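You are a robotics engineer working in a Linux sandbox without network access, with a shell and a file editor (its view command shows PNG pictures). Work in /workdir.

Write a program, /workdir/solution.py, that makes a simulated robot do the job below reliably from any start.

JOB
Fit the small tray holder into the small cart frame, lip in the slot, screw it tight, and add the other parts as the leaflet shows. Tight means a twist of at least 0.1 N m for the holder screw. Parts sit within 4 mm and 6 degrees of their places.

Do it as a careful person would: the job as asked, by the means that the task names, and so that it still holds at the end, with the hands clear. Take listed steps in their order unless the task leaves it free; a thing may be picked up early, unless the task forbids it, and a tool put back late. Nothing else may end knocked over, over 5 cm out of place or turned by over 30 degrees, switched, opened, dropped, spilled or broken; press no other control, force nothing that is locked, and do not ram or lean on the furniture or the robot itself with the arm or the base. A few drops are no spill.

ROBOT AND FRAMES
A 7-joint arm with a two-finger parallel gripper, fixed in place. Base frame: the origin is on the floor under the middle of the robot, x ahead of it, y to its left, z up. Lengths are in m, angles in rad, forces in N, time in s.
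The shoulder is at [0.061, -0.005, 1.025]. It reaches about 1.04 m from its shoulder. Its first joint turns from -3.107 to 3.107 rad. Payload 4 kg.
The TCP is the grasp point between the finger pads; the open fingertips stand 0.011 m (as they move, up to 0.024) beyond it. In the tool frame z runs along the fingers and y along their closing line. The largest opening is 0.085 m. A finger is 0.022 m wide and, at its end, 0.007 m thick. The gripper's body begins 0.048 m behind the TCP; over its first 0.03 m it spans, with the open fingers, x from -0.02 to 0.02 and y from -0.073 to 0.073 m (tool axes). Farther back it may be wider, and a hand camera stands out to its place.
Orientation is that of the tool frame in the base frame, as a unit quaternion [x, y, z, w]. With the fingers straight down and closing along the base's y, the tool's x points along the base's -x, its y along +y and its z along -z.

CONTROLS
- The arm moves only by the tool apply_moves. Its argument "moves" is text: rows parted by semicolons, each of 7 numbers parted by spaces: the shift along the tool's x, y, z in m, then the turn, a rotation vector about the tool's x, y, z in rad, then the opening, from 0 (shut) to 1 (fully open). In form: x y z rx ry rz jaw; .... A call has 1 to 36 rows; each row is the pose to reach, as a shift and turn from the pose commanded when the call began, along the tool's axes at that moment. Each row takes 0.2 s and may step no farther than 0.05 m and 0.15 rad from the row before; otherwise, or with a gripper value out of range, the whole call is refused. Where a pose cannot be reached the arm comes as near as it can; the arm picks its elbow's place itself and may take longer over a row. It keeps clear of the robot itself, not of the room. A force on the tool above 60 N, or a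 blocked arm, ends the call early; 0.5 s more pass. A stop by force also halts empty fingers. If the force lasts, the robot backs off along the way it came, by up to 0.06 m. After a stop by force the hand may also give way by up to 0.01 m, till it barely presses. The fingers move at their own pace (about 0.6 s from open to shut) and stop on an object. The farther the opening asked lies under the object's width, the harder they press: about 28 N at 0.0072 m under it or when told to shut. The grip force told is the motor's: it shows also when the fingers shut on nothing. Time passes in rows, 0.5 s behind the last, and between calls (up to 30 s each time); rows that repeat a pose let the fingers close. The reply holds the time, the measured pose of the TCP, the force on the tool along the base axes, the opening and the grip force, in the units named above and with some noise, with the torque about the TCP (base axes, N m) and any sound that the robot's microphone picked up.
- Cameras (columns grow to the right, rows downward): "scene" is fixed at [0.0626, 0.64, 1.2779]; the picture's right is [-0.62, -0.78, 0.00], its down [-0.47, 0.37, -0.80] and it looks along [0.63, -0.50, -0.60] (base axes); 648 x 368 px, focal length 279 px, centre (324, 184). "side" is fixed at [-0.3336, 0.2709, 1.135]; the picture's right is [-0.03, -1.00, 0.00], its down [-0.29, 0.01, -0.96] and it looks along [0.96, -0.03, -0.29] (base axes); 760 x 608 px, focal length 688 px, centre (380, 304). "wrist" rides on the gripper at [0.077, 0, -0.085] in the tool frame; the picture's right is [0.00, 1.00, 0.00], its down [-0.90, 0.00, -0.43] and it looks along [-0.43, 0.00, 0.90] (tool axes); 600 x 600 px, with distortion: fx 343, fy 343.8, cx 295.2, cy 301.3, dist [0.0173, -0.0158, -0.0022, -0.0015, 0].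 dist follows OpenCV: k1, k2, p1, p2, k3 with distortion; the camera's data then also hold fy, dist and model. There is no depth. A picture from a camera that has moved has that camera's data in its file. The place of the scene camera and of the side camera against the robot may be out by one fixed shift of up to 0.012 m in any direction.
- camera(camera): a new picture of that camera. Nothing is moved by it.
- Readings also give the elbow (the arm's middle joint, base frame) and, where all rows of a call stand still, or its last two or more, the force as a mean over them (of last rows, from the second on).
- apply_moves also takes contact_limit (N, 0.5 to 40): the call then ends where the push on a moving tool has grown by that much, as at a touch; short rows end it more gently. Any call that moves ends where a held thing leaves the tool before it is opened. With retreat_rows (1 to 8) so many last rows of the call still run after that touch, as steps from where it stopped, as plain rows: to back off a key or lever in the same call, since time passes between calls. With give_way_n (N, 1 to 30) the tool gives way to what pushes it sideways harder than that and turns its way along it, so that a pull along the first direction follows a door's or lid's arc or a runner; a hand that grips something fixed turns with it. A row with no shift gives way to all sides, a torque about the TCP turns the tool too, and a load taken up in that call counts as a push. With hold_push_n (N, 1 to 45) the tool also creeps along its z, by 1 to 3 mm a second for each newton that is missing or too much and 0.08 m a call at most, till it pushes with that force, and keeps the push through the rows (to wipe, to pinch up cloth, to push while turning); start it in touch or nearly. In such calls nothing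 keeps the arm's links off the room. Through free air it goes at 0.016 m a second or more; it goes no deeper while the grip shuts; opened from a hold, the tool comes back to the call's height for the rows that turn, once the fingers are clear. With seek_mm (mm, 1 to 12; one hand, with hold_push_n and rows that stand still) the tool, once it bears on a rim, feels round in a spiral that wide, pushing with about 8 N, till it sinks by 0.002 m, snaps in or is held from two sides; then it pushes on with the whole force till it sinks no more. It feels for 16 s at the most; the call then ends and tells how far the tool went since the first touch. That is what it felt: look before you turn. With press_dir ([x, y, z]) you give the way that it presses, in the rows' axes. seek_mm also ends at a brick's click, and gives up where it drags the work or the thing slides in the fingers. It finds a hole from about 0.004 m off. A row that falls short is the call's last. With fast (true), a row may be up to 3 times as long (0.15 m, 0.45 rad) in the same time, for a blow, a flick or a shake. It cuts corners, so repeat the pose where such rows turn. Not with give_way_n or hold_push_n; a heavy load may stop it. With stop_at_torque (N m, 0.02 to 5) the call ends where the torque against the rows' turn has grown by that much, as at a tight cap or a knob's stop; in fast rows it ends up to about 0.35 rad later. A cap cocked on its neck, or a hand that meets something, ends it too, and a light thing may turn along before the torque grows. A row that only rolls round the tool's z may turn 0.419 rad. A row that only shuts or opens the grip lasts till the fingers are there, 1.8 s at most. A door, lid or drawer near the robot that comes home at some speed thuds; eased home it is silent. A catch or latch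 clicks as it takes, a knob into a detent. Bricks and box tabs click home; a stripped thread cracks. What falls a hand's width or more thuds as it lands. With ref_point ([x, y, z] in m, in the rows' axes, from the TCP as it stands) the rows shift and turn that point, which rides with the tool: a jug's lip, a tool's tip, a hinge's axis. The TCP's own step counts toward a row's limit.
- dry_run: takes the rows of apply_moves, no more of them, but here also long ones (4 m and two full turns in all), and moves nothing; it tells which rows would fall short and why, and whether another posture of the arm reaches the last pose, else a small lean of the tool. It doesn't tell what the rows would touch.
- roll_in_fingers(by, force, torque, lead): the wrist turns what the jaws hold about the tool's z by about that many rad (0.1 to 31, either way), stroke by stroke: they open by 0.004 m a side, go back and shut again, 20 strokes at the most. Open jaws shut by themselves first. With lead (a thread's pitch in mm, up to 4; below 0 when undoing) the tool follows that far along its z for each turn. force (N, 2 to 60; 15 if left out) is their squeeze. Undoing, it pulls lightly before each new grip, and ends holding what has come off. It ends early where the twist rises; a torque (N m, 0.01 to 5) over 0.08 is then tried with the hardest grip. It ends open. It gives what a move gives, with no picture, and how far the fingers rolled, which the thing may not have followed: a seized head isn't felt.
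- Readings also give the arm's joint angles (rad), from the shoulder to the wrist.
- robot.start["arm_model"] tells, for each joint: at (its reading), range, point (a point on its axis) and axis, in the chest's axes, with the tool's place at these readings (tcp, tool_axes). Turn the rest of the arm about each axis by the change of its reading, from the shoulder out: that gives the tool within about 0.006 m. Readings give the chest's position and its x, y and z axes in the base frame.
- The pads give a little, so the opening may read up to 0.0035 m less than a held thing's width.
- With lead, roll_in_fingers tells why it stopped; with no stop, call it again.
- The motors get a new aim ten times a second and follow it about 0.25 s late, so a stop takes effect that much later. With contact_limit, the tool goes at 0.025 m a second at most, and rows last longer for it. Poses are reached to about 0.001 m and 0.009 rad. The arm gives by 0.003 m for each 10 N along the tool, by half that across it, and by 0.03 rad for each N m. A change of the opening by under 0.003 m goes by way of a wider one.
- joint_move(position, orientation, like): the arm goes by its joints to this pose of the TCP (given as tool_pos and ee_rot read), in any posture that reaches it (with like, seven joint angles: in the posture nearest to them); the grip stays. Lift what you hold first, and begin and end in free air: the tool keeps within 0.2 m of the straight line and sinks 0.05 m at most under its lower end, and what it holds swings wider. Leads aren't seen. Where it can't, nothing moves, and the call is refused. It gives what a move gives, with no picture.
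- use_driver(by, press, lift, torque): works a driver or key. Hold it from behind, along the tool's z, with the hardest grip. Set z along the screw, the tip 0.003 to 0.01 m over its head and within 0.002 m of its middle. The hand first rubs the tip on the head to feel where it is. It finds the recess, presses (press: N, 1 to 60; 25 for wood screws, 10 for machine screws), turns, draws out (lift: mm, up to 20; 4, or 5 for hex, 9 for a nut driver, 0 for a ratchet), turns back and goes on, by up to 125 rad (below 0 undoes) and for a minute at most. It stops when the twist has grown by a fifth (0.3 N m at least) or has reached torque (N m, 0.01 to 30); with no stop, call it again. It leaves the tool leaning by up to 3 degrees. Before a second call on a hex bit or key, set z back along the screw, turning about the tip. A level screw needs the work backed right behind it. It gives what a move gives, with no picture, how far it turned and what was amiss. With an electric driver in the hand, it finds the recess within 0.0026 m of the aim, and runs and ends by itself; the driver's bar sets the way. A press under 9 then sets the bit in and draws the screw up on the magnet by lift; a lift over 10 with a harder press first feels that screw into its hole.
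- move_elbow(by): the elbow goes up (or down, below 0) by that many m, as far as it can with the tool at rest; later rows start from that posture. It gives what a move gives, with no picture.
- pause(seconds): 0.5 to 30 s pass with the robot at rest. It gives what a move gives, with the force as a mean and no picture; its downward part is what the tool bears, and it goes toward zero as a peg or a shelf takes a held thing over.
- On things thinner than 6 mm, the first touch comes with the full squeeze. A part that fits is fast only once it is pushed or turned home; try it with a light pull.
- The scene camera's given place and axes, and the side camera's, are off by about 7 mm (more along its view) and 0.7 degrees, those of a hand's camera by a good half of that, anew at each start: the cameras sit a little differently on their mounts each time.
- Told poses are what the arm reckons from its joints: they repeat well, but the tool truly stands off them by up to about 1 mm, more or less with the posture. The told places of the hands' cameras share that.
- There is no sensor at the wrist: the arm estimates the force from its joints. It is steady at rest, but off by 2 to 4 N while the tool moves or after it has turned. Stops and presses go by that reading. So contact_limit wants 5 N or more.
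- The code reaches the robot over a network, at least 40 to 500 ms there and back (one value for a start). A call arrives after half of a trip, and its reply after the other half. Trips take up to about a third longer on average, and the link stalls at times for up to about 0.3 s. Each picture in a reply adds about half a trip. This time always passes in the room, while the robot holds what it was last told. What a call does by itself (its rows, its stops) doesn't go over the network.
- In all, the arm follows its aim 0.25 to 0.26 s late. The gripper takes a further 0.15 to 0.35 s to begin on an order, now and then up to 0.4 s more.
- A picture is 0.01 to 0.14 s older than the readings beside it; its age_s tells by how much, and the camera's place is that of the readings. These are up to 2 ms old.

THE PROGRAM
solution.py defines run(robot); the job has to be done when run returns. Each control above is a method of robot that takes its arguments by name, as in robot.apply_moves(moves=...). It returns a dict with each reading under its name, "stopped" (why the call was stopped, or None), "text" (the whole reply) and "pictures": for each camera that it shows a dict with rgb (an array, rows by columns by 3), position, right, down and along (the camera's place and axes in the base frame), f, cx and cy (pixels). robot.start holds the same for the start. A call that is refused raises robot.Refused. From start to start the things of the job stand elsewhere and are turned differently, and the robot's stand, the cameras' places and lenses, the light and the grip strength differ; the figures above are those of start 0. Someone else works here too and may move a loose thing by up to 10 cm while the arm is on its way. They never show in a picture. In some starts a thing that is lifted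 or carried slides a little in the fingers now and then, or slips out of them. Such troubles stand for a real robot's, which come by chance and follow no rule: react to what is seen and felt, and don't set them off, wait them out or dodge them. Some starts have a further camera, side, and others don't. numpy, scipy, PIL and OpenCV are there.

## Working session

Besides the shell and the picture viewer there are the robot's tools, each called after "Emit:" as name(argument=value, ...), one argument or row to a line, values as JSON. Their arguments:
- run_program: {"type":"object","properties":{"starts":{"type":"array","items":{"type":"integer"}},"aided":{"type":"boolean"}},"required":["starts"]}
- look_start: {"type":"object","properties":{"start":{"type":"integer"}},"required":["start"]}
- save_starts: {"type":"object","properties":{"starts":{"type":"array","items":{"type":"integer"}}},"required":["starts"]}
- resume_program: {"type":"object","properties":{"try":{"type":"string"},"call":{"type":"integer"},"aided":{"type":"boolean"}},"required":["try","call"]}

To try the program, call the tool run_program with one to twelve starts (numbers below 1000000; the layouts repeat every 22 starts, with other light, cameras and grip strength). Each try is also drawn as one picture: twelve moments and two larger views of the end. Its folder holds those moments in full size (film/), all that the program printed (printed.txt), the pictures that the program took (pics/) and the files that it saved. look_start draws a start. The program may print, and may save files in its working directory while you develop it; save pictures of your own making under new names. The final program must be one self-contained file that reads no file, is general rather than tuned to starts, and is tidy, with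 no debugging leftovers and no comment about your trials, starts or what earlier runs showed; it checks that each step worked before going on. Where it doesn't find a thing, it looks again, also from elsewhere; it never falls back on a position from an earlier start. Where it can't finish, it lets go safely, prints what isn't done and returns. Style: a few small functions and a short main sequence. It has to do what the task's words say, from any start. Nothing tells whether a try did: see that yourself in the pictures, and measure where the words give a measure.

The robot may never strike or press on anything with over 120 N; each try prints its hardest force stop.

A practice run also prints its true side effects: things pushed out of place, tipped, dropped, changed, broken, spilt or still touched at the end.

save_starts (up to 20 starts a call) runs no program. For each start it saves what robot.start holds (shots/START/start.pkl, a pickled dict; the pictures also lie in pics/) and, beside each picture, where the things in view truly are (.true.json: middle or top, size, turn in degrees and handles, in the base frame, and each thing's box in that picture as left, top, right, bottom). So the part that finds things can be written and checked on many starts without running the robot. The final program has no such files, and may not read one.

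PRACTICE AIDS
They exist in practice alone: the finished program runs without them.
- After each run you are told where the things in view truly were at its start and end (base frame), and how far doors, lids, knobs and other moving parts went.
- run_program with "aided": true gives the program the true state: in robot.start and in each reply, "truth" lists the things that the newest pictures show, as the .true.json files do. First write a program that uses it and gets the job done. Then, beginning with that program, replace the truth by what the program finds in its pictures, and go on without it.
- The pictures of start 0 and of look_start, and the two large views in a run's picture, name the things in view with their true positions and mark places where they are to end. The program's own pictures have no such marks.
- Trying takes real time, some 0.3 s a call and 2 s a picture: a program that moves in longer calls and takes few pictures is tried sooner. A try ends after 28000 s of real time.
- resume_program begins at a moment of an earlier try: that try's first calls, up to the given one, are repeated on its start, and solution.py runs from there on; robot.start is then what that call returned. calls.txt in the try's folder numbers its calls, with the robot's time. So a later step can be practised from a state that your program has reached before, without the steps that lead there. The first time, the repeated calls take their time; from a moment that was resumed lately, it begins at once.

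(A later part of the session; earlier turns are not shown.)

```bash
cd /workdir && cat dev/dv.py dev/sub.py dev/from_case.py dev/log.sh dev/crops.py; cat /tmp/t.py /tmp/pl.sh; ls runs | tail -30; nproc
```

```text
import sys,glob,json,pickle,time; sys.path.insert(0,'/workdir/dev')
from util import load,save,gam
from mont import mont
for _f in sorted(glob.glob('/workdir/dev/p[0-9]*_*.py')): exec(compile(open(_f).read(),_f,'exec'))
np.set_printoptions(suppress=True,precision=2,linewidth=170)
def P6(T): return np.r_[T[:3,3]*1000,turn_of(T)/DEG]
def overlay(v,items,crop=None,s=2,g=0.7,others=()):
    im=cv2.resize(gam(v.rgb,g)[:,:,::-1],None,fx=s,fy=s,interpolation=cv2.INTER_CUBIC); allp=[]
    for sh,T in items:
        i=sh.outline(apply(inv(T),v.camera[:3,3])); P=apply(T,sh.points[i]); P=P[v.sees(P,others)]
        for u in (v.project(P)+.5)*s-.5: cv2.circle(im,(int(u[0]*8),int(u[1]*8)),7,(0,255,0),-1,cv2.LINE_AA,3); allp.append(u)
    if crop:
        c=(np.min(allp,0)+np.max(allp,0))/2 if allp else (300*s,200*s); im=cv2.getRectSubPix(im,crop,(float(int(c[0]))+.5,float(int(c[1]))+.5))
    return im
def edge_report(sh,T,views,minn=12,others=()):
    G={}
    for v in views:
        pts,ac,fo,st=v.edges(sh,T,3,others); px=v.project(apply(T,pts)); miss=((fo-px)*ac).sum(1)
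        push=np.stack([((v.project(apply(T,pts+e*1e-5))-px)*ac).sum(1)/1e-2 for e in np.eye(3)],1)
        for p,a,m,s in zip(pts,push,miss,st):
            t=sh.tangents[norm(sh.points-p).argmin()]
            if abs(t).max()<0.9999 or s<0.04: continue
            k=tuple('*' if abs(t[i])>.5 else '%.1f'%(p[i]*1000) for i in range(3)); G.setdefault(k,[]).append(np.r_[a,m])
    for k in sorted(G):
        A=np.array(G[k])
        if len(A)<minn: continue
        w=np.ones(len(A))
        for _ in range(6):
            H=(A[:,:3].T*w)@A[:,:3]+np.eye(3)*0.01*len(A); x=np.linalg.solve(H,(A[:,:3].T*w)@A[:,3]); w=1/(1+((A[:,3]-A[:,:3]@x)/.5)**2)
        print('   %-22s n=%d'%(','.join(k),len(A)),x.round(1),end='\n')
from truth import *
from types import SimpleNamespace as NS
CAM=np.array([[0,-.903,-.43,.077],[1,0,0,0],[0,-.43,.903,-.085],[0,0,0,1]])
def vload(f,M,w=85):
    v=View(load(f),M); v.tool=v.told@inv(CAM); v.blockers=hand(v.tool,w)[:1]; return v
def wpics(run): return sorted(glob.glob('/workdir/runs/%s/pics/*wrist.png'%run),key=lambda f:int(f.split('/')[-1].split('_')[0]))
def cases(run):
    run=glob.glob('/workdir/runs/'+run)[0]
    cams=[int(l.split()[0]) for l in open(run+'/calls.txt') if l.split()[-1]=='camera'][::-1]; P=wpics(run.split('/')[-1])[::-1]; C=catalogue(); out=[]
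    for c in pickle.load(open(glob.glob(run+'/**/cases.pkl',recursive=True)[0],'rb')):
        c=NS(**c)
        if c.n not in cams: continue
        c.file=P[cams.index(c.n)]; c.run=run.split('/')[-1]; i=[t.name for t in C].index(c.name); c.thing=C[i]; c.shape=C[i].shape
        c.T=c.poses[i] if c.kind=='confirm' else c.at@inv(c.tool); c.F=c.poses[0]
        c.others=[(t.shape,T) for t,T in zip(C,c.poses) if T is not None and t is not C[i]]+[(SURROUNDS,c.F)]
        c.view=lambda c=c: View(load(c.file),c.mount.copy(),hand(c.at,c.width)[:1]); out.append(c)
    return out
def tile(ims,cols,f='/tmp/m.png'):
    while len(ims)%cols: ims.append(ims[0]*0)
    cv2.imwrite(f,np.vstack([np.hstack(ims[i:i+cols]) for i in range(0,len(ims),cols)]))
def lab(im,t): im=np.ascontiguousarray(im); cv2.putText(im,t,(3,14),0,.5,(0,255,255),1); return im
def pics(run,ns,M,w=85):
    run=glob.glob('/workdir/runs/'+run)[0].split('/')[-1]
    cams=[int(l.split()[0]) for l in open('/workdir/runs/%s/calls.txt'%run) if l.split()[-1]=='camera'][::-1]; P=wpics(run)[::-1]
    return [vload(P[cams.index(n)],M,w) for n in ns if n in cams]
def state(run,k=1): return pickle.load(open(sorted(glob.glob('/workdir/runs/%s/state_*.pkl'%run))[k],'rb'))
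def sub(f,a,b):
    f='/workdir/dev/'+f if '/' not in f else f
    import glob; f=glob.glob(f+'*')[0]
    s=open(f).read(); assert s.count(a)>=1,(f,a); open(f,'w').write(s.replace(a,b))
def cut(f,a,z,b):
    import glob; f=glob.glob('/workdir/dev/'+f+'*')[0]
    s=open(f).read(); i=s.index(a); j=s.index(z,i) if z else len(s); open(f,'w').write(s[:i]+b+s[j:])
# usage: from_case.py RUN N < body  -> builds solution.py that restores the case at call N and runs body(w)
import sys,pickle,subprocess
run,n=sys.argv[1],int(sys.argv[2])
c=[c for c in pickle.load(open('/workdir/runs/%s/cases.pkl'%run,'rb')) if c['n']<=n and c['name']!='frame'][-1]
open('/tmp/x.py','w').write('''
CASE=pickle.loads(%r)
%s
def steps(w):
    global W; W=w; c=CASE; w.arm.mount[:]=c['mount']; w.robot.n=LAST['n']=%d; w.arm.opening=min(85,w.arm.width)
    for t,T in zip(w.things,c['poses']): t.pose=T
    th=next(t for t in w.things if t.name==c['name'])
    if c['kind']=='hold': w.held=th; w.grip=Grip(c['tool'],c['width'],c['width']+18,0,0); w.arm.opening=0
    return [('x',lambda:body(w))]
'''%(pickle.dumps(c),sys.stdin.read(),n))
subprocess.run('python /workdir/dev/build.py extra=/tmp/x.py',shell=True)
cat /workdir/runs/$1/log.txt | sed -n "/$2/,/${3:-END}/p" | sed 's/  */ /g; s/\[ /[/g; s/-0\.\([] ]\)/0\1/g; s/\.\([] ]\)/\1/g' | cut -c1-${4:-400}
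import sys,cv2,numpy as np,glob
sys.path.insert(0,'/workdir/dev')
from util import gam
# run x0 y0 x1 y1 scale cols calls...
run=glob.glob('/workdir/runs/'+sys.argv[1])[0]; x0,y0,x1,y1=map(int,sys.argv[2:6]); s=float(sys.argv[6]); c=int(sys.argv[7]); T=[]
cams=[int(l.split()[0]) for l in open(run+'/calls.txt') if l.split()[-1]=='camera']; P=sorted(glob.glob(run+'/pics/*_wrist.png'),key=lambda f:int(f.split('/')[-1].split('_')[0]))[::-1]; cams=cams[::-1]
for n in sys.argv[8:]:
    im=cv2.resize(gam(cv2.imread(P[cams.index(int(n))]),.7)[y0:y1,x0:x1],None,fx=s,fy=s,interpolation=cv2.INTER_CUBIC if s>1 else cv2.INTER_AREA); cv2.putText(im,n,(4,18),0,.6,(0,255,0),2); T.append(im)
while len(T)%c: T.append(T[0]*0)
cv2.imwrite('/tmp/m.png',np.vstack([np.hstack(T[i:i+c]) for i in range(0,len(T),c)]))
exec(open('/workdir/dev/dv.py').read())
FR=pickle.load(open('dev/frames.pkl','rb'))
def scene(s):
    F=FR[s]; F=pose((F[0,3],F[1,3],.74),np.arctan2(F[1,0],F[0,0])*UP); C=catalogue(); C[0].pose=F; C[1].pose=F@mm(-275,100); C[2].pose=F@mm(*{8:(4,208),9:(73,209),10:(3,240),15:(50,237)}.get(s,(0,225)))
    tr=truth_of(s)
    if s==10: tr.append(dict(name='screwdriver',centre=(.528,.497,.755),yaw=-18,tilt=0))
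    for th in C[3:]:
        key={'first screw':'r screw','second screw':'r screw','screwdriver':'driver'}.get(th.name,th.name)
        t=next((t for t in tr if key in t['name']),None)
        if not t: continue
        tr.remove(t); T=pose((*t['centre'][:2],.74))@deg(z=t['yaw'])
        if 'holder' in th.name: T=T@mm(0,3.5)
        if 'driver' in th.name: T=T@deg(z=180)@th.rests[0]
        if 'clip' in th.name and t['centre'][2]<.752: T=T@th.rests[1]
        th.pose=T
    return F,C
if __name__=='__main__':
  for s in map(int,sys.argv[1:]):
    F,C=scene(s); fr,bl,le,ho,tray,cup,foil,dr,st,cl,s1,s2=C; t0=time.time()
    def others(t): return [(SURROUNDS,F)]+[(u.shape,u.pose) for u in C if u is not t and u.pose is not None]
    def bring(t,goals,seated=True,tag=''):
        if t.pose is None: return
        t1=time.time(); P=plan(t,goals,others(t),seated); a=t.pose; txt=''
        if not P and t.parking is not None and not tag and not t.seated: bring(t,turns(bl.pose@t.parking,1),tag='V'); return bring(t,goals)
        if not P and tag=='P': print(t.name,'later',end=' '); return
        for m in P:
            txt+='[%s%d/%d c%d]'%('S' if m.slide else '',norm(polar(a@m.grip.tool)[4:])/DEG+.5,norm(polar(m.goal@m.grip.tool)[4:])/DEG+.5,m.cost); a=m.goal
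        print(t.name[-5:]+tag,txt or 'NONE!','%.0fs'%(time.time()-t1) if time.time()-t1>3 else '',end=' '); t.pose=P[-1].goal if P else goals[0]; t.seated=seated
    print(s,end=': ')
    for t in (s1,s2,cl,st,cup)*2:
        if t.pose is not None and abs(apply(inv(F),t.pose[:3,3])[:2]).max()<.12:
            if t.parking is not None: bring(t,turns(bl.pose@t.parking,1),tag='P')
            else: bring(t,list(islice((U for U in free_spots(t.shape,t.pose,others(t)) if abs(apply(inv(F),U[:3,3])[:2]).max()>.2),20)),False,'P')
    bring(ho,[F@mm(z=47)])
    for t,h in zip((s1,s2),SCREW_HOLES): bring(t,turns(F@h,1)); t.pose=F@h@mm(z=-7)
    if dr.pose is not None: home=dr.pose; bring(dr,turns(F@DRIVER_STAND,1)); bring(dr,[home],False)
    for t,G in ((cup,mm(z=20.2)),(foil,mm(z=21.7)),(tray,mm(z=65.9)),(st,mm(z=61)),(cl,CLIP_HOLE)): bring(t,turns(F@G,t.symmetry))
    print('%.0fs'%(time.time()-t0))
export OMP_NUM_THREADS=1 OPENBLAS_NUM_THREADS=1; cd /workdir; echo "$@" | tr ' ' '\n' | xargs -P2 -I{} sh -c 'python /tmp/t.py {} > /tmp/o_{} 2>&1'; for s in "$@"; do cat /tmp/o_$s; done | sed 's/ *[a-z ]*\[[012]*\/[012]* c[0-4]\?[0-9]\]  */ . /g; s/  */ /g; s/river [^a-zN]*//g'
024_start29
024_start30
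024_start38
024_start41
024_start43
025_start14
026_start14
027_start14
028_start13
029_start13
029_start14
030_start13
030_start17
031_start13
032_start13
033_start13
034_start13
035_start13
036_start13
037_start13
038_start13
039_start13
040_start13
041_start13
042_start0
042_start10
042_start14
042_start19
042_start2
042_start21
2
```

```bash
cd /workdir && cat runs/042_start0/log.txt | cut -c1-220 | head -150
```

```text
== find the parts @0 t=0 cpu=1
   match leaflet [-15.6 236.2   0. ] y0 t0.0 0.92/0.41 alt 0.67/0.32
   match tray holder [-240.4  -91.2    0. ] y7 t0.0 0.83/0.44 
   match drip tray [216. 118.   0.] y-161 t0.0 0.98/0.57 alt 0.50/0.45
   match grease cup [ 237.7 -117.6    0. ] y175 t0.0 0.99/0.67 alt 0.26/0.49
   match foil insert [408.3 -30.5   0. ] y143 t0.0 0.95/0.57 
   match screwdriver [-503.3   99.7    4.7] y-53 t86.7 0.99/0.41 alt 0.25/0.36
   match strainer [ 25.2 -25.2   0. ] y-4 t0.0 0.79/0.53 
   match hose clip [-259.1  185.6    0. ] y49 t0.0 0.90/0.52 alt 0.30/0.33
   match first screw [-77.9 188.3   0. ] y1 t0.0 0.89/0.43 alt 0.78/0.44
   match second screw [21.6 80.1  0. ] y3 t0.0 0.78/0.44 alt 0.40/0.28
 F [518.6 299.3 740.    0.    0.  -44.9] M [-1.1  2.4 -5.9  0.2 -0.1  0.1]
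== clear the frame @38 t=74 cpu=23
  @38 pick strainer [ 25.2 -25.2   0. ] y-4 t0.0 roll/lean [-4. -0. -0.] w 14
   @41 confirm strainer 0.97 moved [-0.5  0.7  0.   0.   0.   0. ] [ 24.7 -24.5   0. ] y-4 t0.0 TRUE d[1.9 1.2 0. ] t0
   @45 confirm strainer 0.88 moved [-0.5  0.8  0.   0.   0.  -1.3] [ 24.3 -23.7   0. ] y-5 t0.0 TRUE d[ 1.6 -0.3  0. ] t0
   w 13.5 f 28.1
  @47 place [-206.9  100.1    7. ] y30 t0.0 roll/lean [8. 0. 0.]
   @49 hold strainer w13.5 ['0.83', '0.94', '0.94', '0.94', '0.94'] [-0.1 -0.2  0.1 -0.   0.   0. ]  TRUE d[ 1.2  0.4 -0.3] t0
   @51 hold strainer w13.5 ['0.79', '0.93', '0.93', '0.94', '0.95'] [-0.2 -0.2  0.1 -0.   0.   0. ] USED [-0.6 -0.7  0.2 -0.6  0.3 -0.2] TRUE d[ 1.1  0.8 -0.1] t0
   @51 confirm block 0.98 moved [ 0.1 -0.2  0.   0.   0.  -0.1] [-274.7   99.8    0. ] y-0 t0.0 
   release at [-206.4   99.3    7.4] y30 t0.2
   @56 confirm strainer 0.99 moved [-0.   0.3  0.5 -0.2  0.5 -0.1] [-206.9  100.1    7.5] y30 t0.5 TRUE d[ 1.7  1.4 -0.5] t0
  @57 pick second screw [21.6 80.1  0. ] y3 t0.0 roll/lean [15. -0. 20.] w 10.6
   @60 confirm second screw 0.93 moved [-0.2 -0.1  0.   0.   0.  -0.3] [21.5 79.9  0. ] y3 t0.0 TRUE d[1.7 0.8 0. ] t0
   @64 confirm second screw 0.00 moved [ 0. -0.  0.  0.  0.  0.] [21.5 79.9  0. ] y3 t0.0 TRUE d[1.  1.5 0. ] t3
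   w 10.5 f 28.1
  @66 place [-346.7   99.9    4. ] y30 t0.0 roll/lean [ 9.  0. 20.]
   @68 hold second screw w10.5 ['0.91', '0.84', '0.85', '0.73', '0.91'] [-0.1 -0.1  0.   0.   0.   0. ]  TRUE d[ 1.1  2.2 -0.3] t3
   @70 hold second screw w10.5 ['0.77', '0.88', '0.93', '0.93', '0.96'] [-0.1  0.1 -0.   0.   0.   0. ] USED [-1.3 -0.3  0.2 -0.2  0.7 -0.5] TRUE d[0.8 2.2 0.3] t3
   @70 confirm block 0.97 moved [ 0.4 -0.3  0.   0.   0.  -0. ] [-274.3   99.6    0. ] y-0 t0.0 
    @72 apply_moves [-342.2   93.5   54. ] [0.1, -0.8, -1.5] 0.0105 {'stopped': 'stopped in row 11: the force on the tool changed by as much '}
   release at [-346.4  100.1    4.3] y30 t0.2
   @77 confirm second screw 0.85 moved [ 1.   0.2  0.1 -0.2 -0.3 -0.4] [-345.5  100.4    4.1] y30 t0.4 TRUE d[ 1.2  2.  -0.1] t0
== fit the holder @78 t=175 cpu=28
  @78 pick tray holder [-240.4  -91.2    0. ] y7 t0.0 roll/lean [-98.  -0.   0.] w 26
   @81 confirm tray holder 0.83 moved [-0.7  0.3  0.   0.   0.  -0.1] [-241.2  -91.1    0. ] y7 t0.0 TRUE d[1.4 1.  0.4] t0
   @85 confirm tray holder 0.84 moved [0.2 0.2 0.  0.  0.  0. ] [-241.   -90.8    0. ] y7 t0.0 TRUE d[1.2 0.7 0.4] t0
   w 26.1 f 27.6
  @87 place [ 0.  0. 47.] y0 t0.0 roll/lean [-80.   0.  -0.]
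   @89 hold tray holder w26.1 ['0.77', '0.84', '0.83', '0.41', '0.40'] [-0.2  0.3 -0.6  0.3 -0.  -0. ]  TRUE d[ 1.8  0.2 -2. ] t1
   @91 hold tray holder w26.1 ['0.82', '0.86', '0.86', '0.37', '0.39'] [-0.1  0.2 -1.   0.6 -0.1 -0.1]  TRUE d[ 2.1 -0.1 -1.1] t1
   @91 confirm frame 0.72 moved [-0.8  0.2 -0.   0.   0.  -0. ] [ 0. -0.  0.] y0 t0.0 
   release at [-1.   0.2 49.7] y-0 t0.1
   @98 confirm tray holder 0.89 moved [-0.8 -0.3  0.2 -0.2  0.1 -0.1] [-0.8 -0.3 47.2] y-0 t0.2 TRUE d[2.  0.8 0.1] t0
== put in the first screw @99 t=216 cpu=29
  @99 pick first screw [-77.1 188.1   0. ] y1 t0.0 roll/lean [ 4. -0. 10.] w 10.6
   @102 confirm first screw 0.85 moved [ 0.  -0.2  0.   0.   0.  -0. ] [-77.1 187.9   0. ] y1 t0.0 TRUE d[1.5 0.9 0. ] t0
   @106 confirm first screw 0.78 moved [-0.3 -0.3  0.   0.   0.   0.3] [-77.3 187.6   0. ] y1 t0.0 TRUE d[1.8 1.3 0. ] t2
   w 10.5 f 28.0
  @108 place [-58. -99.  75.] y0 t0.0 roll/lean [ 6. -0. 10.]
   @110 hold first screw w10.5 ['0.61', '0.93', '0.94', '0.64', '0.93'] [-0.   0.2 -0.1  0.  -0.  -0. ] USED [ 0.4  0.3 -1.2  0.3 -1.7  2. ] TRUE d[1.5 1.4 0.7] t2
   @112 hold first screw w10.5 ['0.96', '0.93', '0.93', '0.76', '0.89'] [-0.  -0.1  0.  -0.  -0.   0. ]  TRUE d[1.2 0.5 1.6] t1
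   @112 confirm frame 0.97 moved [ 0.7 -0.2  0.   0.   0.  -0.1] [0. 0. 0.] y0 t0.0 
   release at [-57.9 -99.2  74.6] y0 t0.2
   @117 confirm first screw 0.68 moved [-0.  -0.1 -0.2 -0.1  0.1 -0.1] [-58.  -99.1  74.8] y-0 t0.1 TRUE d[1.3 0.9 0.2] t0
  @118 pick first screw [-58.  -99.1  74.8] y-0 t0.1 roll/lean [ 6.  0. -0.] w 10.6
   @121 confirm first screw 0.82 moved [ 0.1 -0.   0.   0.   0.  -0.3] [-57.9 -99.1  74.8] y-0 t0.1 TRUE d[1.2 0.9 0.2] t0
   @125 confirm first screw 0.85 moved [-0.1 -0.  -0.  -0.  -0.   0.1] [-58.  -99.1  74.8] y-0 t0.1 TRUE d[1.3 1.  0.2] t0
   w 10.5 f 28.0
    @126 roll_in_fingers [-57.5 -98.2 114.9] [-0.1, 1.8, 0.3] 0.0177 {'fingers rolled': 13.998, 'strokes': 6}
    @127 roll_in_fingers [-57.5 -97.1 112.9] [0.2, 2.7, -1.0] 0.0177 {'fingers rolled': 13.998, 'strokes': 6}
    @128 roll_in_fingers [-57.2 -97.9 111.2] [0.2, 0.6, -2.3] 0.0171 {'stopped': 'the twist at the wrist rose to the torque asked for', 'fingers rolled': 9.355, 'strokes': 5}
   release at [-57.5 -97.9  69.2] y-124 t1.2
   @131 confirm first screw 0.86 moved [0.4 0.6 0.1 0.1 0.3 0.2] [-57.6 -98.4  69.4] y0 t0.3 TRUE d[ 0.8  0.2 -0.4] t0
== put in the second screw @132 t=439 cpu=30
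  @132 pick second screw [-345.6  100.     4.1] y30 t0.4 roll/lean [-6. -0. -0.] w 10.6
   @136 confirm second screw 0.86 moved [-0.2 -0.1  0.  -0.   0.  -0.2] [-345.7   99.8    4.1] y29 t0.4 TRUE d[ 1.2  2.2 -0.1] t0
   @140 confirm second screw 0.77 moved [-0.2  0.3  0.   0.  -0.   0.5] [-345.9  100.     4.1] y30 t0.4 TRUE d[ 0.8  1.3 -0.1] t2
   w 10.8 f 28.0
  @142 place [ 58. -99.  75.] y0 t0.0 roll/lean [ 6.  0. -0.]
   @144 hold second screw w10.8 ['0.82', '0.93', '0.71', '0.77', '0.75'] [-0.1  0.  -0.  -0.  -0.   0. ]  TRUE d[ 1.   0.6 -0.4] t1
   @146 hold second screw w10.8 ['0.85', '0.88', '0.88', '0.69', '0.88'] [-0.1  0.1 -0.   0.   0.   0. ]  TRUE d[ 1.   0.5 -0.1] t1
   @146 confirm frame 0.87 moved [-0.   0.2 -0.   0.   0.   0. ] [-0.  0.  0.] y0 t0.0 
   release at [ 58.3 -98.7  75.6] y0 t0.1
   @151 confirm second screw 0.84 moved [-0.1 -0.  -0.1  0.1 -0.3  0.3] [ 57.9 -99.   74.9] y0 t0.3 TRUE d[1.3 0.6 0.1] t0
  @152 pick second screw [ 57.9 -99.   74.9] y0 t0.3 roll/lean [ 6. -0.  0.] w 10.6
   @155 confirm second screw 0.82 moved [ 0.1  0.1 -0.   0.   0.   0.5] [ 58.  -98.9  74.9] y1 t0.3 TRUE d[1.2 0.4 0.1] t0
   @159 confirm second screw 0.82 moved [ 0.1  0.1 -0.  -0.  -0.  -0.4] [ 58.1 -98.8  74.9] y0 t0.3 TRUE d[1.1 0.4 0.1] t0
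   w 10.8 f 28.4
    @160 roll_in_fingers [ 58.4 -98.6 115.5] [-1.8, 0.9, 0.9] 0.0165 {'fingers rolled': 13.998, 'strokes': 6}
    @161 roll_in_fingers [ 58.  -98.6 113.2] [-0.6, 2.4, 2.3] 0.0171 {'fingers rolled': 13.998, 'strokes': 6}
    @162 roll_in_fingers [ 58.3 -98.3 111.1] [-1.0, 2.3, 0.9] 0.0165 {'stopped': 'the twist at the wrist rose to the torque asked for', 'fingers rolled': 9.634, 'strokes': 5}
   release at [ 59.2 -98.1  68.5] y-142 t0.9
   @165 confirm second screw 0.86 moved [ 0.4  0.1 -0.   0.2 -0.  -0. ] [ 58.4 -98.9  69.3] y-0 t0.2 TRUE d[ 0.8  0.5 -0.3] t0
== tighten the screws @166 t=667 cpu=32
  @166 pick screwdriver [-503.3   99.1    4.7] y-53 t86.7 roll/lean [ 6.  0. -0.] w 33
   @170 confirm screwdriver 0.85 moved [ 0.   1.   0.4  0.4  0.  -0. ] [-502.2   99.4    4.7] y-54 t86.7 TRUE d[-0.3  1.3  4.4] t0
   @174 confirm screwdriver 0.69 moved [-0.   0.3 -0.1  0.6  0.  -0. ] [-502.1   99.7    4.7] y-54 t86.7 TRUE d[0.3 1.7 4.4] t1
   w 33.3 f 27.9
  @176 place [-535.9   57.6    4.7] y-23 t86.7 roll/lean [39.  0. -0.]
   @178 hold screwdriver w33.3 ['0.75', '0.86', '0.66', '0.64', '0.84'] [ 0.  -0.2 -0.1 -0.1 -0.  -0. ]  TRUE d[-0.   1.6  4.6] t1
   @180 hold screwdriver w33.3 ['0.70', '0.85', '0.58', '0.56', '0.86'] [ 0.1  0.2 -0.1  0.  -0.  -0. ] USED [ 0.7  0.3 -0.5  0.  -0.6  0.5] TRUE d[0.6 1.1 4.1] t1
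   release at [-536.    57.     5.4] y-23 t86.6
   @186 confirm screwdriver 0.91 moved [ 0.  -0.8  0.5 -0.1  0.   0. ] [-535.7   56.7    4.7] y-23 t86.7 TRUE d[-0.9  1.1  4.4] t0
  @187 pick screwdriver [-535.7   56.7    4.7] y-23 t86.7 roll/lean [39.  0. 32.] w 33
    @189 move_elbow [-368.5  -14.2  145.3] [-1.0, 0.8, 1.4] 0.0504 {'out of reach, approached as far as the arm can': 'row 1'}
   @191 confirm screwdriver 0.89 moved [-0.  -0.1 -0.7 -0.  -0.   0. ] [-536.4   56.9    4.7] y-23 t86.7 TRUE d[-0.2  0.9  4.4] t0
   @195 confirm screwdriver 0.81 moved [-0.   0.9 -0.1  0.8 -0.  -0. ] [-536.2   57.7    4.7] y-24 t86.7 TRUE d[0.1 1.3 4.4] t2
   w 33.3 f 27.8
  @197 place [106.   0.   0.] y-30 t0.0 roll/lean [ 81.   1. -55.]
   @201 hold screwdriver w33.3 ['0.64', '0.85', '0.79', '0.76', '0.57'] [-0.7 -0.6  0.  -0.2  0.2  0. ] USED [-0.9 -1.2 -0.5 -0.4 -0.4  0.9] TRUE d[-1.9  1.9 -0.1] t87
   @203 hold screwdriver w33.3 ['0.87', '0.84', '0.76', '0.71', '0.62'] [ 0.2  0.2  0.1  0.  -0.1  0. ]  TRUE d[-1.7  1.9  0.5] t87
   @203 confirm frame 0.99 moved [ 0.  -0.8  0.   0.   0.   0. ] [-0.  0.  0.] y0 t0.0 
   release at [105.8  -0.2  -0.2] y-30 t0.3
   @209 confirm screwdriver 0.94 moved [-3.3 -0.5 -0.3 -0.9 -0.6  2.1] [102.9   1.2  -0.3] y-28 t1.1 TRUE d[-0.3  1.6  0.2] t89
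  @210 pick screwdriver [102.9   1.2  -0.3] y-28 t1.1 roll/lean [83.  1. -1.] w 33
   @213 confirm screwdriver 0.81 moved [ 1.   0.3 -0.   0.  -0.1  3.7] [103.9   1.   -0.3] y-24 t1.1 TRUE d[-1.2  1.9  0.2] t89
   @217 confirm screwdriver 0.75 moved [ 0.5 -0.6 -0.  -0.   0.  -0. ] [104.1   0.2  -0.3] y-24 t1.1 TRUE d[-2.1  1.9  0.2] t89
   w 32.1 f 28.0
   @221 hold screwdriver w32.1 ['0.68', '0.90', '0.89', '0.31', '0.34'] [ 0.3  1.   0.1  0.2 -0.  -0. ] USED [ 3.   1.2  0.7  0.2 -1.   0.6] TRUE d[ 3.4  3.2 -0.5] t88
   @223 hold screwdriver w32.1 ['0.84', '0.82', '0.82', '0.38', '0.37'] [-0.1 -0.4 -0.  -0.1  0.   0. ]  TRUE d[ 3.7  4.1 -0.4] t87
   @223 confirm frame 0.94 moved [-0.4  0.9  0.   0.   0.   0. ] [0. 0. 0.] y-0 t0.0 
    @225 use_driver [  51.8 -104.   270.9] [-0.4, 1.9, -1.7] 0.0321 {'turned': 5.253}
   @228 hold screwdriver w32.1 ['0.20', '0.91', '0.85', '0.30', '0.35'] [ 0.2 -0.7 -0.  -0.2 -0.1  0. ] USED [10.8 -2.1  1.2 -0.4 -3.7 -0.1] TRUE d[ 4.2  3.4 -0.9] t91
   @228 confirm frame 0.95 moved [-0.1 -0.2  0.   0.   0.  -0. ] [0. 0. 0.] y-0 t0.0 
    @230 use_driver [ 59.1 -99.7 267.3] [-0.3, -2.1, -1.1] 0.0321 {'stopped': 'the twist has grown', 'turned': 0.314}
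    @233 move_elbow [-56.4 -97.9 300.2] [1.5, -1.0, -2.1] 0.0321 {'out of reach, approached as far as the arm can': 'row 1'}
   @235 hold screwdriver w32.1 ['0.84', '0.90', '0.89', '0.41', '0.33'] [-0.3  0.4 -0.1  0.1  0.1 -0. ]  TRUE d[ 1.8  4.9 -1.3] t87
   @237 hold screwdriver w32.1 ['0.76', '0.86', '0.86', '0.32', '0.32'] [-0.4  0.5 -0.2  0.1  0.  -0. ]  TRUE d[ 2.   5.2 -1.4] t87
   @237 confirm frame 0.98 moved [ 1.   0.1  0.   0.   0.  -0.1] [0. 0. 0.] y-0 t0.0 
    @239 use_driver [ -59.8 -112.2  266.6] [1.1, -0.6, 0.8] 0.0321 {'stopped': 'the twist has grown', 'turned': 0.349}
  @240 place [105.5  -0.6   0. ] y-30 t0.0 roll/lean [81. -0.  4.]
    @242 move_elbow [106.6  -0.7 301.1] [-1.5, 1.5, -1.4] 0.0321 {'out of reach, approached as far as the arm can': 'row 1'}
   @243 hold screwdriver w32.1 ['0.79', '0.92', '0.91', '0.31', '0.28'] [-0.3  0.1 -0.1 -0.   0.  -0. ]  TRUE d[-2.3  3.1 -1.3] t88
   @245 hold screwdriver w32.1 ['0.84', '0.94', '0.95', '0.39', '0.35'] [-0.2  0.4 -0.1  0.1 -0.  -0. ]  TRUE d[-2.   3.4 -1.1] t88
   @245 confirm frame 0.94 moved [-0.4 -0.4  0.   0.   0.   0. ] [-0.  0.  0.] y-0 t0.0 
   release at [107.1  -0.2   1.2] y-30 t0.3
   @251 confirm screwdriver 0.73 moved [-2.3  1.2 -0.4  1.  -0.1  0.4] [104.1   1.6  -0.4] y-30 t1.0 TRUE d[-1.4  2.2  0.2] t88
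== put the screwdriver back @252 t=947 cpu=35
  @252 pick screwdriver [104.1   1.6  -0.4] y-30 t1.0 roll/lean [ 80.  -1. -55.] w 33
   @255 confirm screwdriver 0.96 moved [-0.4 -0.1  0.   0.   0.   2.1] [103.7   1.7  -0.4] y-27 t1.0 TRUE d[-1.1  2.1  0.2] t88
   @259 confirm screwdriver 0.85 moved [ 0.  -0.8  0.   0.   0.   1. ] [103.3   1.   -0.4] y-26 t1.0 TRUE d[-0.1  2.2  0.2] t88
   w 32.1 f 27.9
  @261 place [-535.6   59.1    4.7] y-24 t86.7 roll/lean [37.  1. 32.]
   @267 hold screwdriver w32.1 ['0.66', '0.76', '0.83', '0.72', '0.72'] [0.  0.6 0.2 0.2 0.  0. ] USED [ 5.6  0.7 -0.1  0.2 -0.9 -0.1] TRUE d[0.8 2.  5.6] t13
   @269 hold screwdriver w32.1 ['0.89', '0.93', '0.75', '0.70', '0.71'] [-0.2 -0.3  0.  -0.1  0.  -0. ]  TRUE d[1.4 1.4 5.5] t13
   release at [-535.2   59.     4.1] y-24 t86.6
   @275 confirm screwdriver 0.88 moved [ 0.   1.4  0.8 -0.6 -0.   0. ] [-534.3   60.1    4.7] y-24 t86.7 TRUE d[0.7 1.7 4.4] t22
  @276 pick screwdriver [-534.3   60.1    4.7] y-24 t86.7 roll/lean [38. -0. -0.] w 33
   @279 confirm screwdriver 0.88 moved [ 0.  -0.4  0.3  0.   0.  -0. ] [-534.2   59.5    4.7] y-24 t86.7 TRUE d[0.6 2.3 4.4] t22
   @283 confirm screwdriver 0.69 moved [ 0.   0.2  0.2  0.2  0.  -0. ] [-533.9   59.6    4.7] y-24 t86.7 TRUE d[0.4 2.6 4.4] t23
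   w 33.6 f 27.9
  @285 place [-502.3  100.     4.7] y-54 t86.7 roll/lean [ 6. -0. -0.]
   @287 hold screwdriver w33.6 ['0.75', '0.82', '0.62', '0.66', '0.81'] [-0.1  0.2 -0.1  0.   0.  -0. ]  TRUE d[1.7 3.1 4.8] t23
   @289 hold screwdriver w33.6 ['0.76', '0.83', '0.64', '0.63', '0.81'] [-0.1 -0.2 -0.  -0.   0.   0. ]  TRUE d[1.5 3.1 4.9] t23
   release at [-502.6  100.     4.9] y-54 t86.6
   @295 confirm screwdriver 0.92 moved [-0.  -0.3 -0.1 -0.1 -0.   0. ] [-502.6   99.9    4.7] y-54 t86.7 TRUE d[1.2 2.4 4.4] t22
== hang in the cup @296 t=1043 cpu=36
  @296 pick grease cup [ 237.7 -117.3    0. ] y175 t0.0 roll/lean [-56.   0.   0.] w 48
```

```bash
cd /workdir && for s in 0 19 21; do sh dev/log.sh 042_start$s "hang in the cup" END 230 | head -42; echo; done
```

```text
== hang in the cup @296 t=1043 cpu=36
 @296 pick grease cup [237.7 -117.3 0 ] y175 t0.0 roll/lean [-56 0 0] w 48
 @298 move_elbow [237.7 -117.8 145.6] [-1.2, -0.5, -2.1] 0.0384 {'out of reach, approached as far as the arm can': 'row 1'}
 @300 confirm grease cup 0.98 moved [0.7 -0.6 0 0 0 -0.2] [237.1 -116.6 0 ] y174 t0.0 TRUE d[2.2 -0.7 0 ] t0
 @304 confirm grease cup 0.41 moved [0.9 0.1 0 0 0 0 ] [237.1 -116.6 0 ] y174 t0.0 TRUE d[1.5 0 2 ] t0
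 w 56.4 f 0.0
 @306 place [-1.7 0 20.4] y180 t0.2 roll/lean [-79 0 0]
 @308 hold grease cup w56.4 ['0.34', '0.85', '0.68', '0.38', '0.28'] [0.3 0 0.2 0 0.1 0 ] USED [-0.6 0.3 2.4 0.2 0.9 -0.1] TRUE d[1.9 0.3 -1.2] t0
 @310 hold grease cup w56.4 ['0.83', '0.95', '0.68', '0.41', '0.54'] [0.2 0 0 0 0 0.1] TRUE d[1.2 0.5 -0.9] t1
 @310 confirm tray holder 0.63 moved [-0.4 0.8 0 0 0 -0.1] [-2.1 0.9 47.2] y-0 t0.2 TRUE d[2.4 -0.1 0.1] t0
 release at [-1.8 1.5 21.5] y180 t0.3
 @315 confirm grease cup 0.76 moved [0.1 -0.8 0.9 0.4 1 0.5] [-2.2 1.6 21.3] y-180 t1.1 TRUE d[1.4 -0.1 -0.3] t0
== lay in the foil insert @316 t=1085 cpu=37
 @316 pick foil insert [408.3 -30 0 ] y143 t0.0 roll/lean [-81 0 10] w 43
 @319 confirm foil insert 0.94 moved [0.1 -0.2 0 0 0 0 ] [408.3 -29.8 0 ] y143 t0.0 TRUE d[1.5 -0.7 -0.5] t0
 @323 confirm foil insert 0.80 moved [0.4 0.2 0 0 0 0 ] [407.9 -29.7 0 ] y143 t0.0 TRUE d[1.9 -0.8 1.5] t0
 w 49.5 f 0.1
 @325 place [-2.1 0.8 21.9] y180 t0.2 roll/lean [-79 0 10]
 @327 hold foil insert w49.5 ['0.83', '0.88', '0.73', '0.51', '0.28'] [-0.1 0.1 0.1 0 -0.1 -0.1] TRUE d[2.2 0 1 ] t0
 @329 hold foil insert w49.5 ['0.77', '0.92', '0.75', '0.48', '0.65'] [0.1 0 0.2 0 0 0 ] USED [0.2 -0.1 1 0.1 -0.3 0 ] TRUE d[1.7 -0.3 -0.2] t0
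 @329 confirm tray holder 0.63 moved [0.1 0 0 0 0 -0.1] [-2 0.9 47.2] y-0 t0.2 TRUE d[2.4 -0.1 0.1] t0
 release at [-2.1 1.1 22.6] y180 t0.3
 @334 confirm foil insert 0.23 moved [3.6 2.9 0.7 -0.1 -2.7 0.6] [-2 0.8 21.9] y180 t0.2 TRUE d[-6.8 0.1 44.6] t0
 @335 FAULT the foil insert does not sit as it should
 @341 SEEK foil insert [-3.7 2.5 21.2] y180 t0.2
 @341 pick foil insert [-3.7 2.5 21.2] y180 t0.2 roll/lean [-79 0 0] w 43
 @345 confirm foil insert 0.78 moved [0.3 -0.7 0 0 0 0 ] [-4 3.2 21.2] y180 t0.2 TRUE d[1.5 -0.1 1.3] t0
 @349 confirm foil insert 0.45 moved [0.7 -0.9 0 0 0 0.4] [-4 3.2 21.2] y180 t0.2 TRUE d[1.5 -0.1 2.3] t0
 w 48.3 f 0.0
 @351 place [-2 0.8 21.9] y180 t0.2 roll/lean [-79 0 0]
 @353 hold foil insert w48.3 ['0.14', '0.97', '0.72', '0.29', '0.35'] [0.1 0.1 0.1 0 0.1 -0.1] USED [0.3 0.1 2.4 0.2 0 0.5] TRUE d[1.7 0.1 0.1] t0
 @355 hold foil insert w48.3 ['0.93', '0.92', '0.76', '0.27', '0.43'] [-0.1 0 0 0 0 0 ] TRUE d[1.6 -0.3 0.3] t0
 @355 confirm tray holder 0.58 moved [0.1 0.2 0 0 0 0 ] [-1.9 1.2 47.2] y-0 t0.2 TRUE d[2.2 -0.3 0.1] t0
 release at [-1.5 1.2 22.4] y180 t0.4
 @360 confirm foil insert 0.34 moved [2.5 1.7 0.1 -0.1 -0.9 0.3] [-1.9 1.1 21.9] y180 t0.2 TRUE d[1.6 -0.2 46.6] t0
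 @361 FAULT the foil insert does not sit as it should
 match foil insert [-39.7 65.1 0 ] y24 t0.0 0.20/0.12 alt 0.18/0.11
 @374 move_elbow [49.9 41.9 208.8] [0.2, 2.4, -1.6] 0.0852 {'out of reach, approached as far as the arm can': 'row 1'}
 match foil insert [-15.3 86.6 0 ] y0 t0.0 0.19/0.12 alt 0.18/0.12
 match foil insert [-46 79.1 0 ] y92 t0.0 0.22/0.14 alt 0.20/0.13
 @385 move_elbow [-45.9 174.8 211.5] [-0.2, 1.7, 1.5] 0.0852 {'out of reach, approached as far as the arm can': 'row 1'}
 match foil insert [-16 77.9 0 ] y-0 t0.0 0.48/0.15 alt 0.21/0.15

== hang in the cup @273 t=977 cpu=31
 @273 pick grease cup [234.8 -73 0 ] y48 t0.0 roll/lean [6 0 0] w 48
 @276 confirm grease cup 0.81 moved [-0.1 0 0 0 0 -0.1] [234.7 -73.1 0 ] y48 t0.0 TRUE d[0.6 1 0 ] t0
 @280 confirm grease cup 0.45 moved [-1.8 -0.5 0 0 0 0.3] [234.7 -73.1 0 ] y48 t0.0 TRUE d[0.6 0 2 ] t0
 w 56.0 f 0.1
 @282 place [0 0.9 20.6] y0 t0.2 roll/lean [-64 0 0]
 @284 hold grease cup w56.0 ['0.08', '0.87', '0.46', '0.38', '0.35'] [0 0 0 0 0 0] USED [-1.1 -1.2 2 0.2 0 -0.2] TRUE d[1.4 0.7 -0.3] t0
 @286 hold grease cup w56.0 ['0.93', '0.94', '0.64', '0.32', '0.22'] [-0.1 -0.1 0 0 -0.1 0.1] TRUE d[1 1.3 -0.2] t0
 @286 confirm tray holder 0.52 moved [0 -0.1 0 0 0 0 ] [-0.1 1 47.4] y0 t0.2 TRUE d[0.5 1.4 0 ] t0
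 release at [0.9 1.6 20.7] y-0 t0.5
 @291 confirm grease cup 0.67 moved [1.8 1.3 2 -0.5 -1.6 0 ] [1.8 2.2 22.5] y0 t1.9 TRUE d[0 -0.5 -1.5] t0
== lay in the foil insert @292 t=1015 cpu=31
 @292 pick foil insert [444.5 -132.7 0 ] y144 t0.0 roll/lean [25 0 20] w 63
 @295 confirm foil insert 0.92 moved [-0.3 0.5 0 0 0 0.1] [444.5 -133.3 0 ] y144 t0.0 TRUE d[0.9 1.2 -0.5] t0
 @299 confirm foil insert 0.87 moved [-0.2 0.6 0 0 0 0.4] [444.3 -133.8 0 ] y144 t0.0 TRUE d[1.1 1.8 1.5] t0
 w 65.5 f 0.1
 @301 place [484.5 -132.6 0 ] y114 t0.0 roll/lean [-4 0 20]
 @303 hold foil insert w66.1 ['0.90', '0.93', '0.60', '0.47', '0.88'] [-0.1 -0.1 0 0.1 0 0 ] TRUE d[1.1 0.8 0.7] t1
 @305 hold foil insert w66.1 ['0.92', '0.95', '0.61', '0.50', '0.95'] [0 -0.2 -0.1 0.1 0 0.1] TRUE d[1.4 0.9 0.7] t1
 release at [484.1 -132.6 -0.3] y114 t0.3
 @310 confirm foil insert 0.10 moved [2.1 0.3 0 0 0 1 ] [484.5 -132.6 0 ] y114 t0.0 TRUE d[-12.1 -5.4 42.5] t0
 @311 FAULT the foil insert does not sit as it should
 @312 apply_moves [173.4 -292 330 ] [1.7, -1.0, -0.7] 0.0851 {'heard': 'thud'}
 match foil insert [168.4 -188.7 0 ] y90 t0.0 0.25/0.06 alt 0.14/0.05
 match foil insert [173.5 -188.7 0 ] y90 t0.0 0.17/0.06 alt 0.20/0.05
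 match foil insert [78 -165.3 0 ] y124 t0.0 0.19/0.26 alt 0.16/0.24
 match foil insert [78 -165.3 0 ] y124 t0.0 0.19/0.26 alt 0.16/0.24
 match foil insert [78 -165.3 0 ] y124 t0.0 0.19/0.26 alt 0.16/0.24
 match foil insert [83.5 -152.2 0 ] y-139 t0.0 0.17/0.25 alt 0.10/0.23
 match foil insert [82 -166.8 0 ] y129 t0.0 0.16/0.27 alt 0.12/0.22
 match foil insert [82 -166.8 0 ] y129 t0.0 0.16/0.27 alt 0.12/0.22
 match foil insert [82 -166.8 0 ] y129 t0.0 0.16/0.27 alt 0.12/0.22
 match foil insert [82 -166.8 0 ] y129 t0.0 0.16/0.27 alt 0.12/0.22
 @413 move_elbow [-455.5 14 208.9] [-0.1, 1.4, 0.1] 0.0851 {'out of reach, approached as far as the arm can': 'row 1'}
 match foil insert [82 -166.8 0 ] y129 t0.0 0.16/0.27 alt 0.12/0.22
 match foil insert [82 -166.8 0 ] y129 t0.0 0.16/0.27 alt 0.12/0.22
 @421 FAULT the foil insert is not to be seen
 @421 SEEK foil insert [484.5 -132.6 0 ] y114 t0.0
 @426 move_elbow [413 -124.7 247.2] [0.5, 1.3, -0.9] 0.0851 {'out of reach, approached as far as the arm can': 'row 1'}
 match foil insert [178.4 -198.6 0 ] y-1 t0.0 0.21/0.07 alt 0.18/0.05
 match foil insert [174.7 -188.5 0 ] y89 t0.0 0.16/0.06 alt 0.17/0.05
 match foil insert [67.9 -172.5 0 ] y-180 t0.0 0.18/0.26 

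== hang in the cup @295 t=965 cpu=33
 @295 pick grease cup [181.8 -142.8 0 ] y157 t0.0 roll/lean [-61 0 0] w 48
 @299 confirm grease cup 0.86 moved [0.8 0.3 0 0 0 0 ] [181 -142.8 0 ] y157 t0.0 TRUE d[0.1 0.3 0 ] t0
 @303 confirm grease cup 0.40 moved [1.1 0 0 0 0 0 ] [181 -142.8 0 ] y157 t0.0 TRUE d[-0.6 -0.4 2 ] t0
 w 56.1 f 0.0
 @305 place [0.4 1 20.8] y-180 t0.3 roll/lean [-62 0 0]
 @307 hold grease cup w56.1 ['0.26', '0.85', '0.56', '0.44', '0.31'] [0.3 0 0.1 0 0.2 0 ] USED [0.3 0.8 1.6 -0.3 0 -0.3] TRUE d[0 0 -0.1] t1
 @309 hold grease cup w56.1 ['0.78', '0.96', '0.35', '0.44', '0.46'] [0.4 -0.1 0.2 0 0.1 0.1] USED [0.8 0.1 0 0.2 0.1 0.5] TRUE d[0.4 0.1 -0.4] t0
 @309 confirm tray holder 0.63 moved [-0.7 -0.4 0 0 0 0 ] [-0.3 0.5 47.6] y0 t0.3 TRUE d[-0.4 1.3 -0.2] t0
 release at [0.2 1 20.9] y180 t0.2
 @314 confirm grease cup 0.62 moved [-3.3 -1.5 2.6 0.2 1.9 0 ] [3 2.1 23.5] y-180 t1.9 TRUE d[-1.9 -1.1 -2.4] t0
 @315 FAULT the grease cup does not sit as it should
 @321 SEEK grease cup [1.6 1.2 19.6] y180 t0.8
 @321 pick grease cup [1.6 1.2 19.6] y180 t0.8 roll/lean [-62 0 1] w 48
 @325 confirm grease cup 0.67 moved [0.5 0.5 0 0 0 0.2] [1.1 0.7 19.6] y180 t0.8 TRUE d[-0.2 0.2 1.4] t0
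 @329 confirm grease cup 0.32 moved [1.6 1.6 0 0 0 -0.2] [1.1 0.7 19.6] y180 t0.8 TRUE d[-0.2 0.2 2.4] t0
 w 55.7 f 0.0
 @331 place [-0.3 0.6 20.8] y-180 t0.3 roll/lean [-62 0 0]
 @333 hold grease cup w55.7 ['0.16', '0.72', '0.60', '0.28', '0.36'] [0.2 -0.1 0.1 0 0.2 0.1] USED [-2.1 0.7 1.6 -0.7 3 -0.8] TRUE d[-2.1 1 0.9] t1
 @335 hold grease cup w55.7 ['0.67', '0.67', '0.68', '0.22', '0.55'] [0 0.1 -0.1 0 0 0 ] TRUE d[-1.9 0.8 1.4] t3
 @335 confirm tray holder 0.64 moved [0 0 0 0 0 0] [-0.3 0.5 47.6] y-0 t0.3 TRUE d[-0.4 1.3 -0.2] t0
 release at [0.1 0.9 21.3] y-180 t0.6
 @340 confirm grease cup 0.61 moved [-1.5 -0.9 1.8 0.7 1.3 1.2] [1.2 1.5 22.6] y-179 t1.4 TRUE d[-1.6 -0.7 -1.6] t0
== lay in the foil insert @341 t=1049 cpu=35
 @341 pick foil insert [330.3 -168.5 0 ] y18 t0.0 roll/lean [-10 0 0] w 43
 @344 confirm foil insert 0.83 moved [-0.7 -0.4 0 0 0 0.1] [329.8 -169 0 ] y18 t0.0 TRUE d[-0.9 0.6 -0.5] t0
 @348 confirm foil insert 0.53 moved [-0.6 -0.3 0 0 0 0.1] [329.3 -169.5 0 ] y19 t0.0 TRUE d[0.3 0.3 1.5] t0
 w 48.0 f 0.0
 @350 place [-0.3 0.6 22.3] y-0 t0.3 roll/lean [-62 0 0]
 @352 hold foil insert w48.0 ['0.52', '0.95', '0.62', '0.19', '0.38'] [0.1 0.1 0.1 0 0.1 0 ] USED [1 -0.4 1.7 0.2 0.2 -0.1] TRUE d[-0.5 0.8 0 ] t0
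 @354 hold foil insert w48.0 ['0.86', '0.86', '0.76', '0.17', '0.28'] [-0.1 0 0.1 0 -0.1 0 ] TRUE d[0 1 0.2] t0
 @354 confirm tray holder 0.56 moved [0 0 0 0 0 0] [-0.3 0.4 47.6] y-0 t0.3 TRUE d[-0.5 1.3 -0.2] t0
 release at [-0.2 0.2 22.5] y-0 t0.5
 @359 confirm foil insert 0.31 moved [-2.4 -2.5 0.1 -0.3 1.9 0.9] [-0.3 0.6 22.3] y-0 t0.3 TRUE d[-0.5 0.4 45.2] t0
 @360 FAULT the foil insert does not sit as it should
 match foil insert [-367.1 379.7 0 ] y14 t0.0 0.41/0.18 alt 0.30/0.17
 @373 move_elbow [59.5 26.3 208.2] [2.4, 2.8, -0.2] 0.0851 {'out of reach, approached as far as the arm can': 'row 1'}
 match foil insert [-367.1 379.7 0 ] y14 t0.0 0.41/0.18 alt 0.30/0.17
 @377 move_elbow [-0.6 -84.6 208.7] [1.0, 1.0, 1.7] 0.0851 {'out of reach, approached as far as the arm can': 'row 1'}
 match foil insert [-367.1 379.7 0 ] y14 t0.0 0.41/0.18 alt 0.30/0.17
 @385 move_elbow [-45.5 202.5 214.2] [1.3, -0.2, 1.2] 0.0851 {'out of reach, approached as far as the arm can': 'row 1'}
 match foil insert [6.8 63.5 0 ] y-102 t0.0 0.26/0.14 alt 0.19/0.14
```

```bash
cd /workdir && ls runs/042_start0 runs/042_start0/film; ls; ls start0/pics; cat start0/pics/000_wrist.json | head -50
```

```text
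runs/042_start0:
calls.txt
cases.pkl
film
film.png
log.txt
pics
printed.txt
solution.py
state_000.pkl
state_038.pkl
state_078.pkl
state_099.pkl
state_132.pkl
state_166.pkl
state_252.pkl
state_296.pkl
state_316.pkl

runs/042_start0/film:
00_0s.png
01_41s.png
02_100s.png
03_132s.png
04_189s.png
05_321s.png
06_609s.png
07_918s.png
08_1261s.png
09_1484s.png
10_1745s.png
11_2026s.png
dev
pics
runs
shots
solution.py
start0
000_scene.json
000_scene.png
000_side.json
000_side.png
000_wrist.json
000_wrist.png
{"position": [0.4074, -0.0995, 1.1642], "right": [-0.0001, 1.0, 0.001], "down": [0.9036, -0.0003, 0.4284], "along": [0.4284, 0.001, -0.9036], "f": 343.0, "cx": 295.2, "cy": 301.3, "fy": 343.8, "dist": [0.0173, -0.0158, -0.0022, -0.0015, 0], "model": "radial", "age_s": 0.09}
```

```bash
cd /workdir && sed -n '325,336p' runs/042_start0/calls.txt | cut -c1-200; python dev/crops.py 042_start0 0 0 600 600 0.8 3 319 323 329 334 349 360
```

```text
325 1104.6 s apply_moves
326 1108.0 s apply_moves
327 1108.3 s camera
328 1112.7 s apply_moves
329 1112.9 s camera
330 1114.5 s apply_moves
331 1117.7 s apply_moves
332 1119.2 s apply_moves
333 1121.4 s apply_moves
334 1121.7 s camera
335 1123.4 s apply_moves
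336 1125.4 s apply_moves
```

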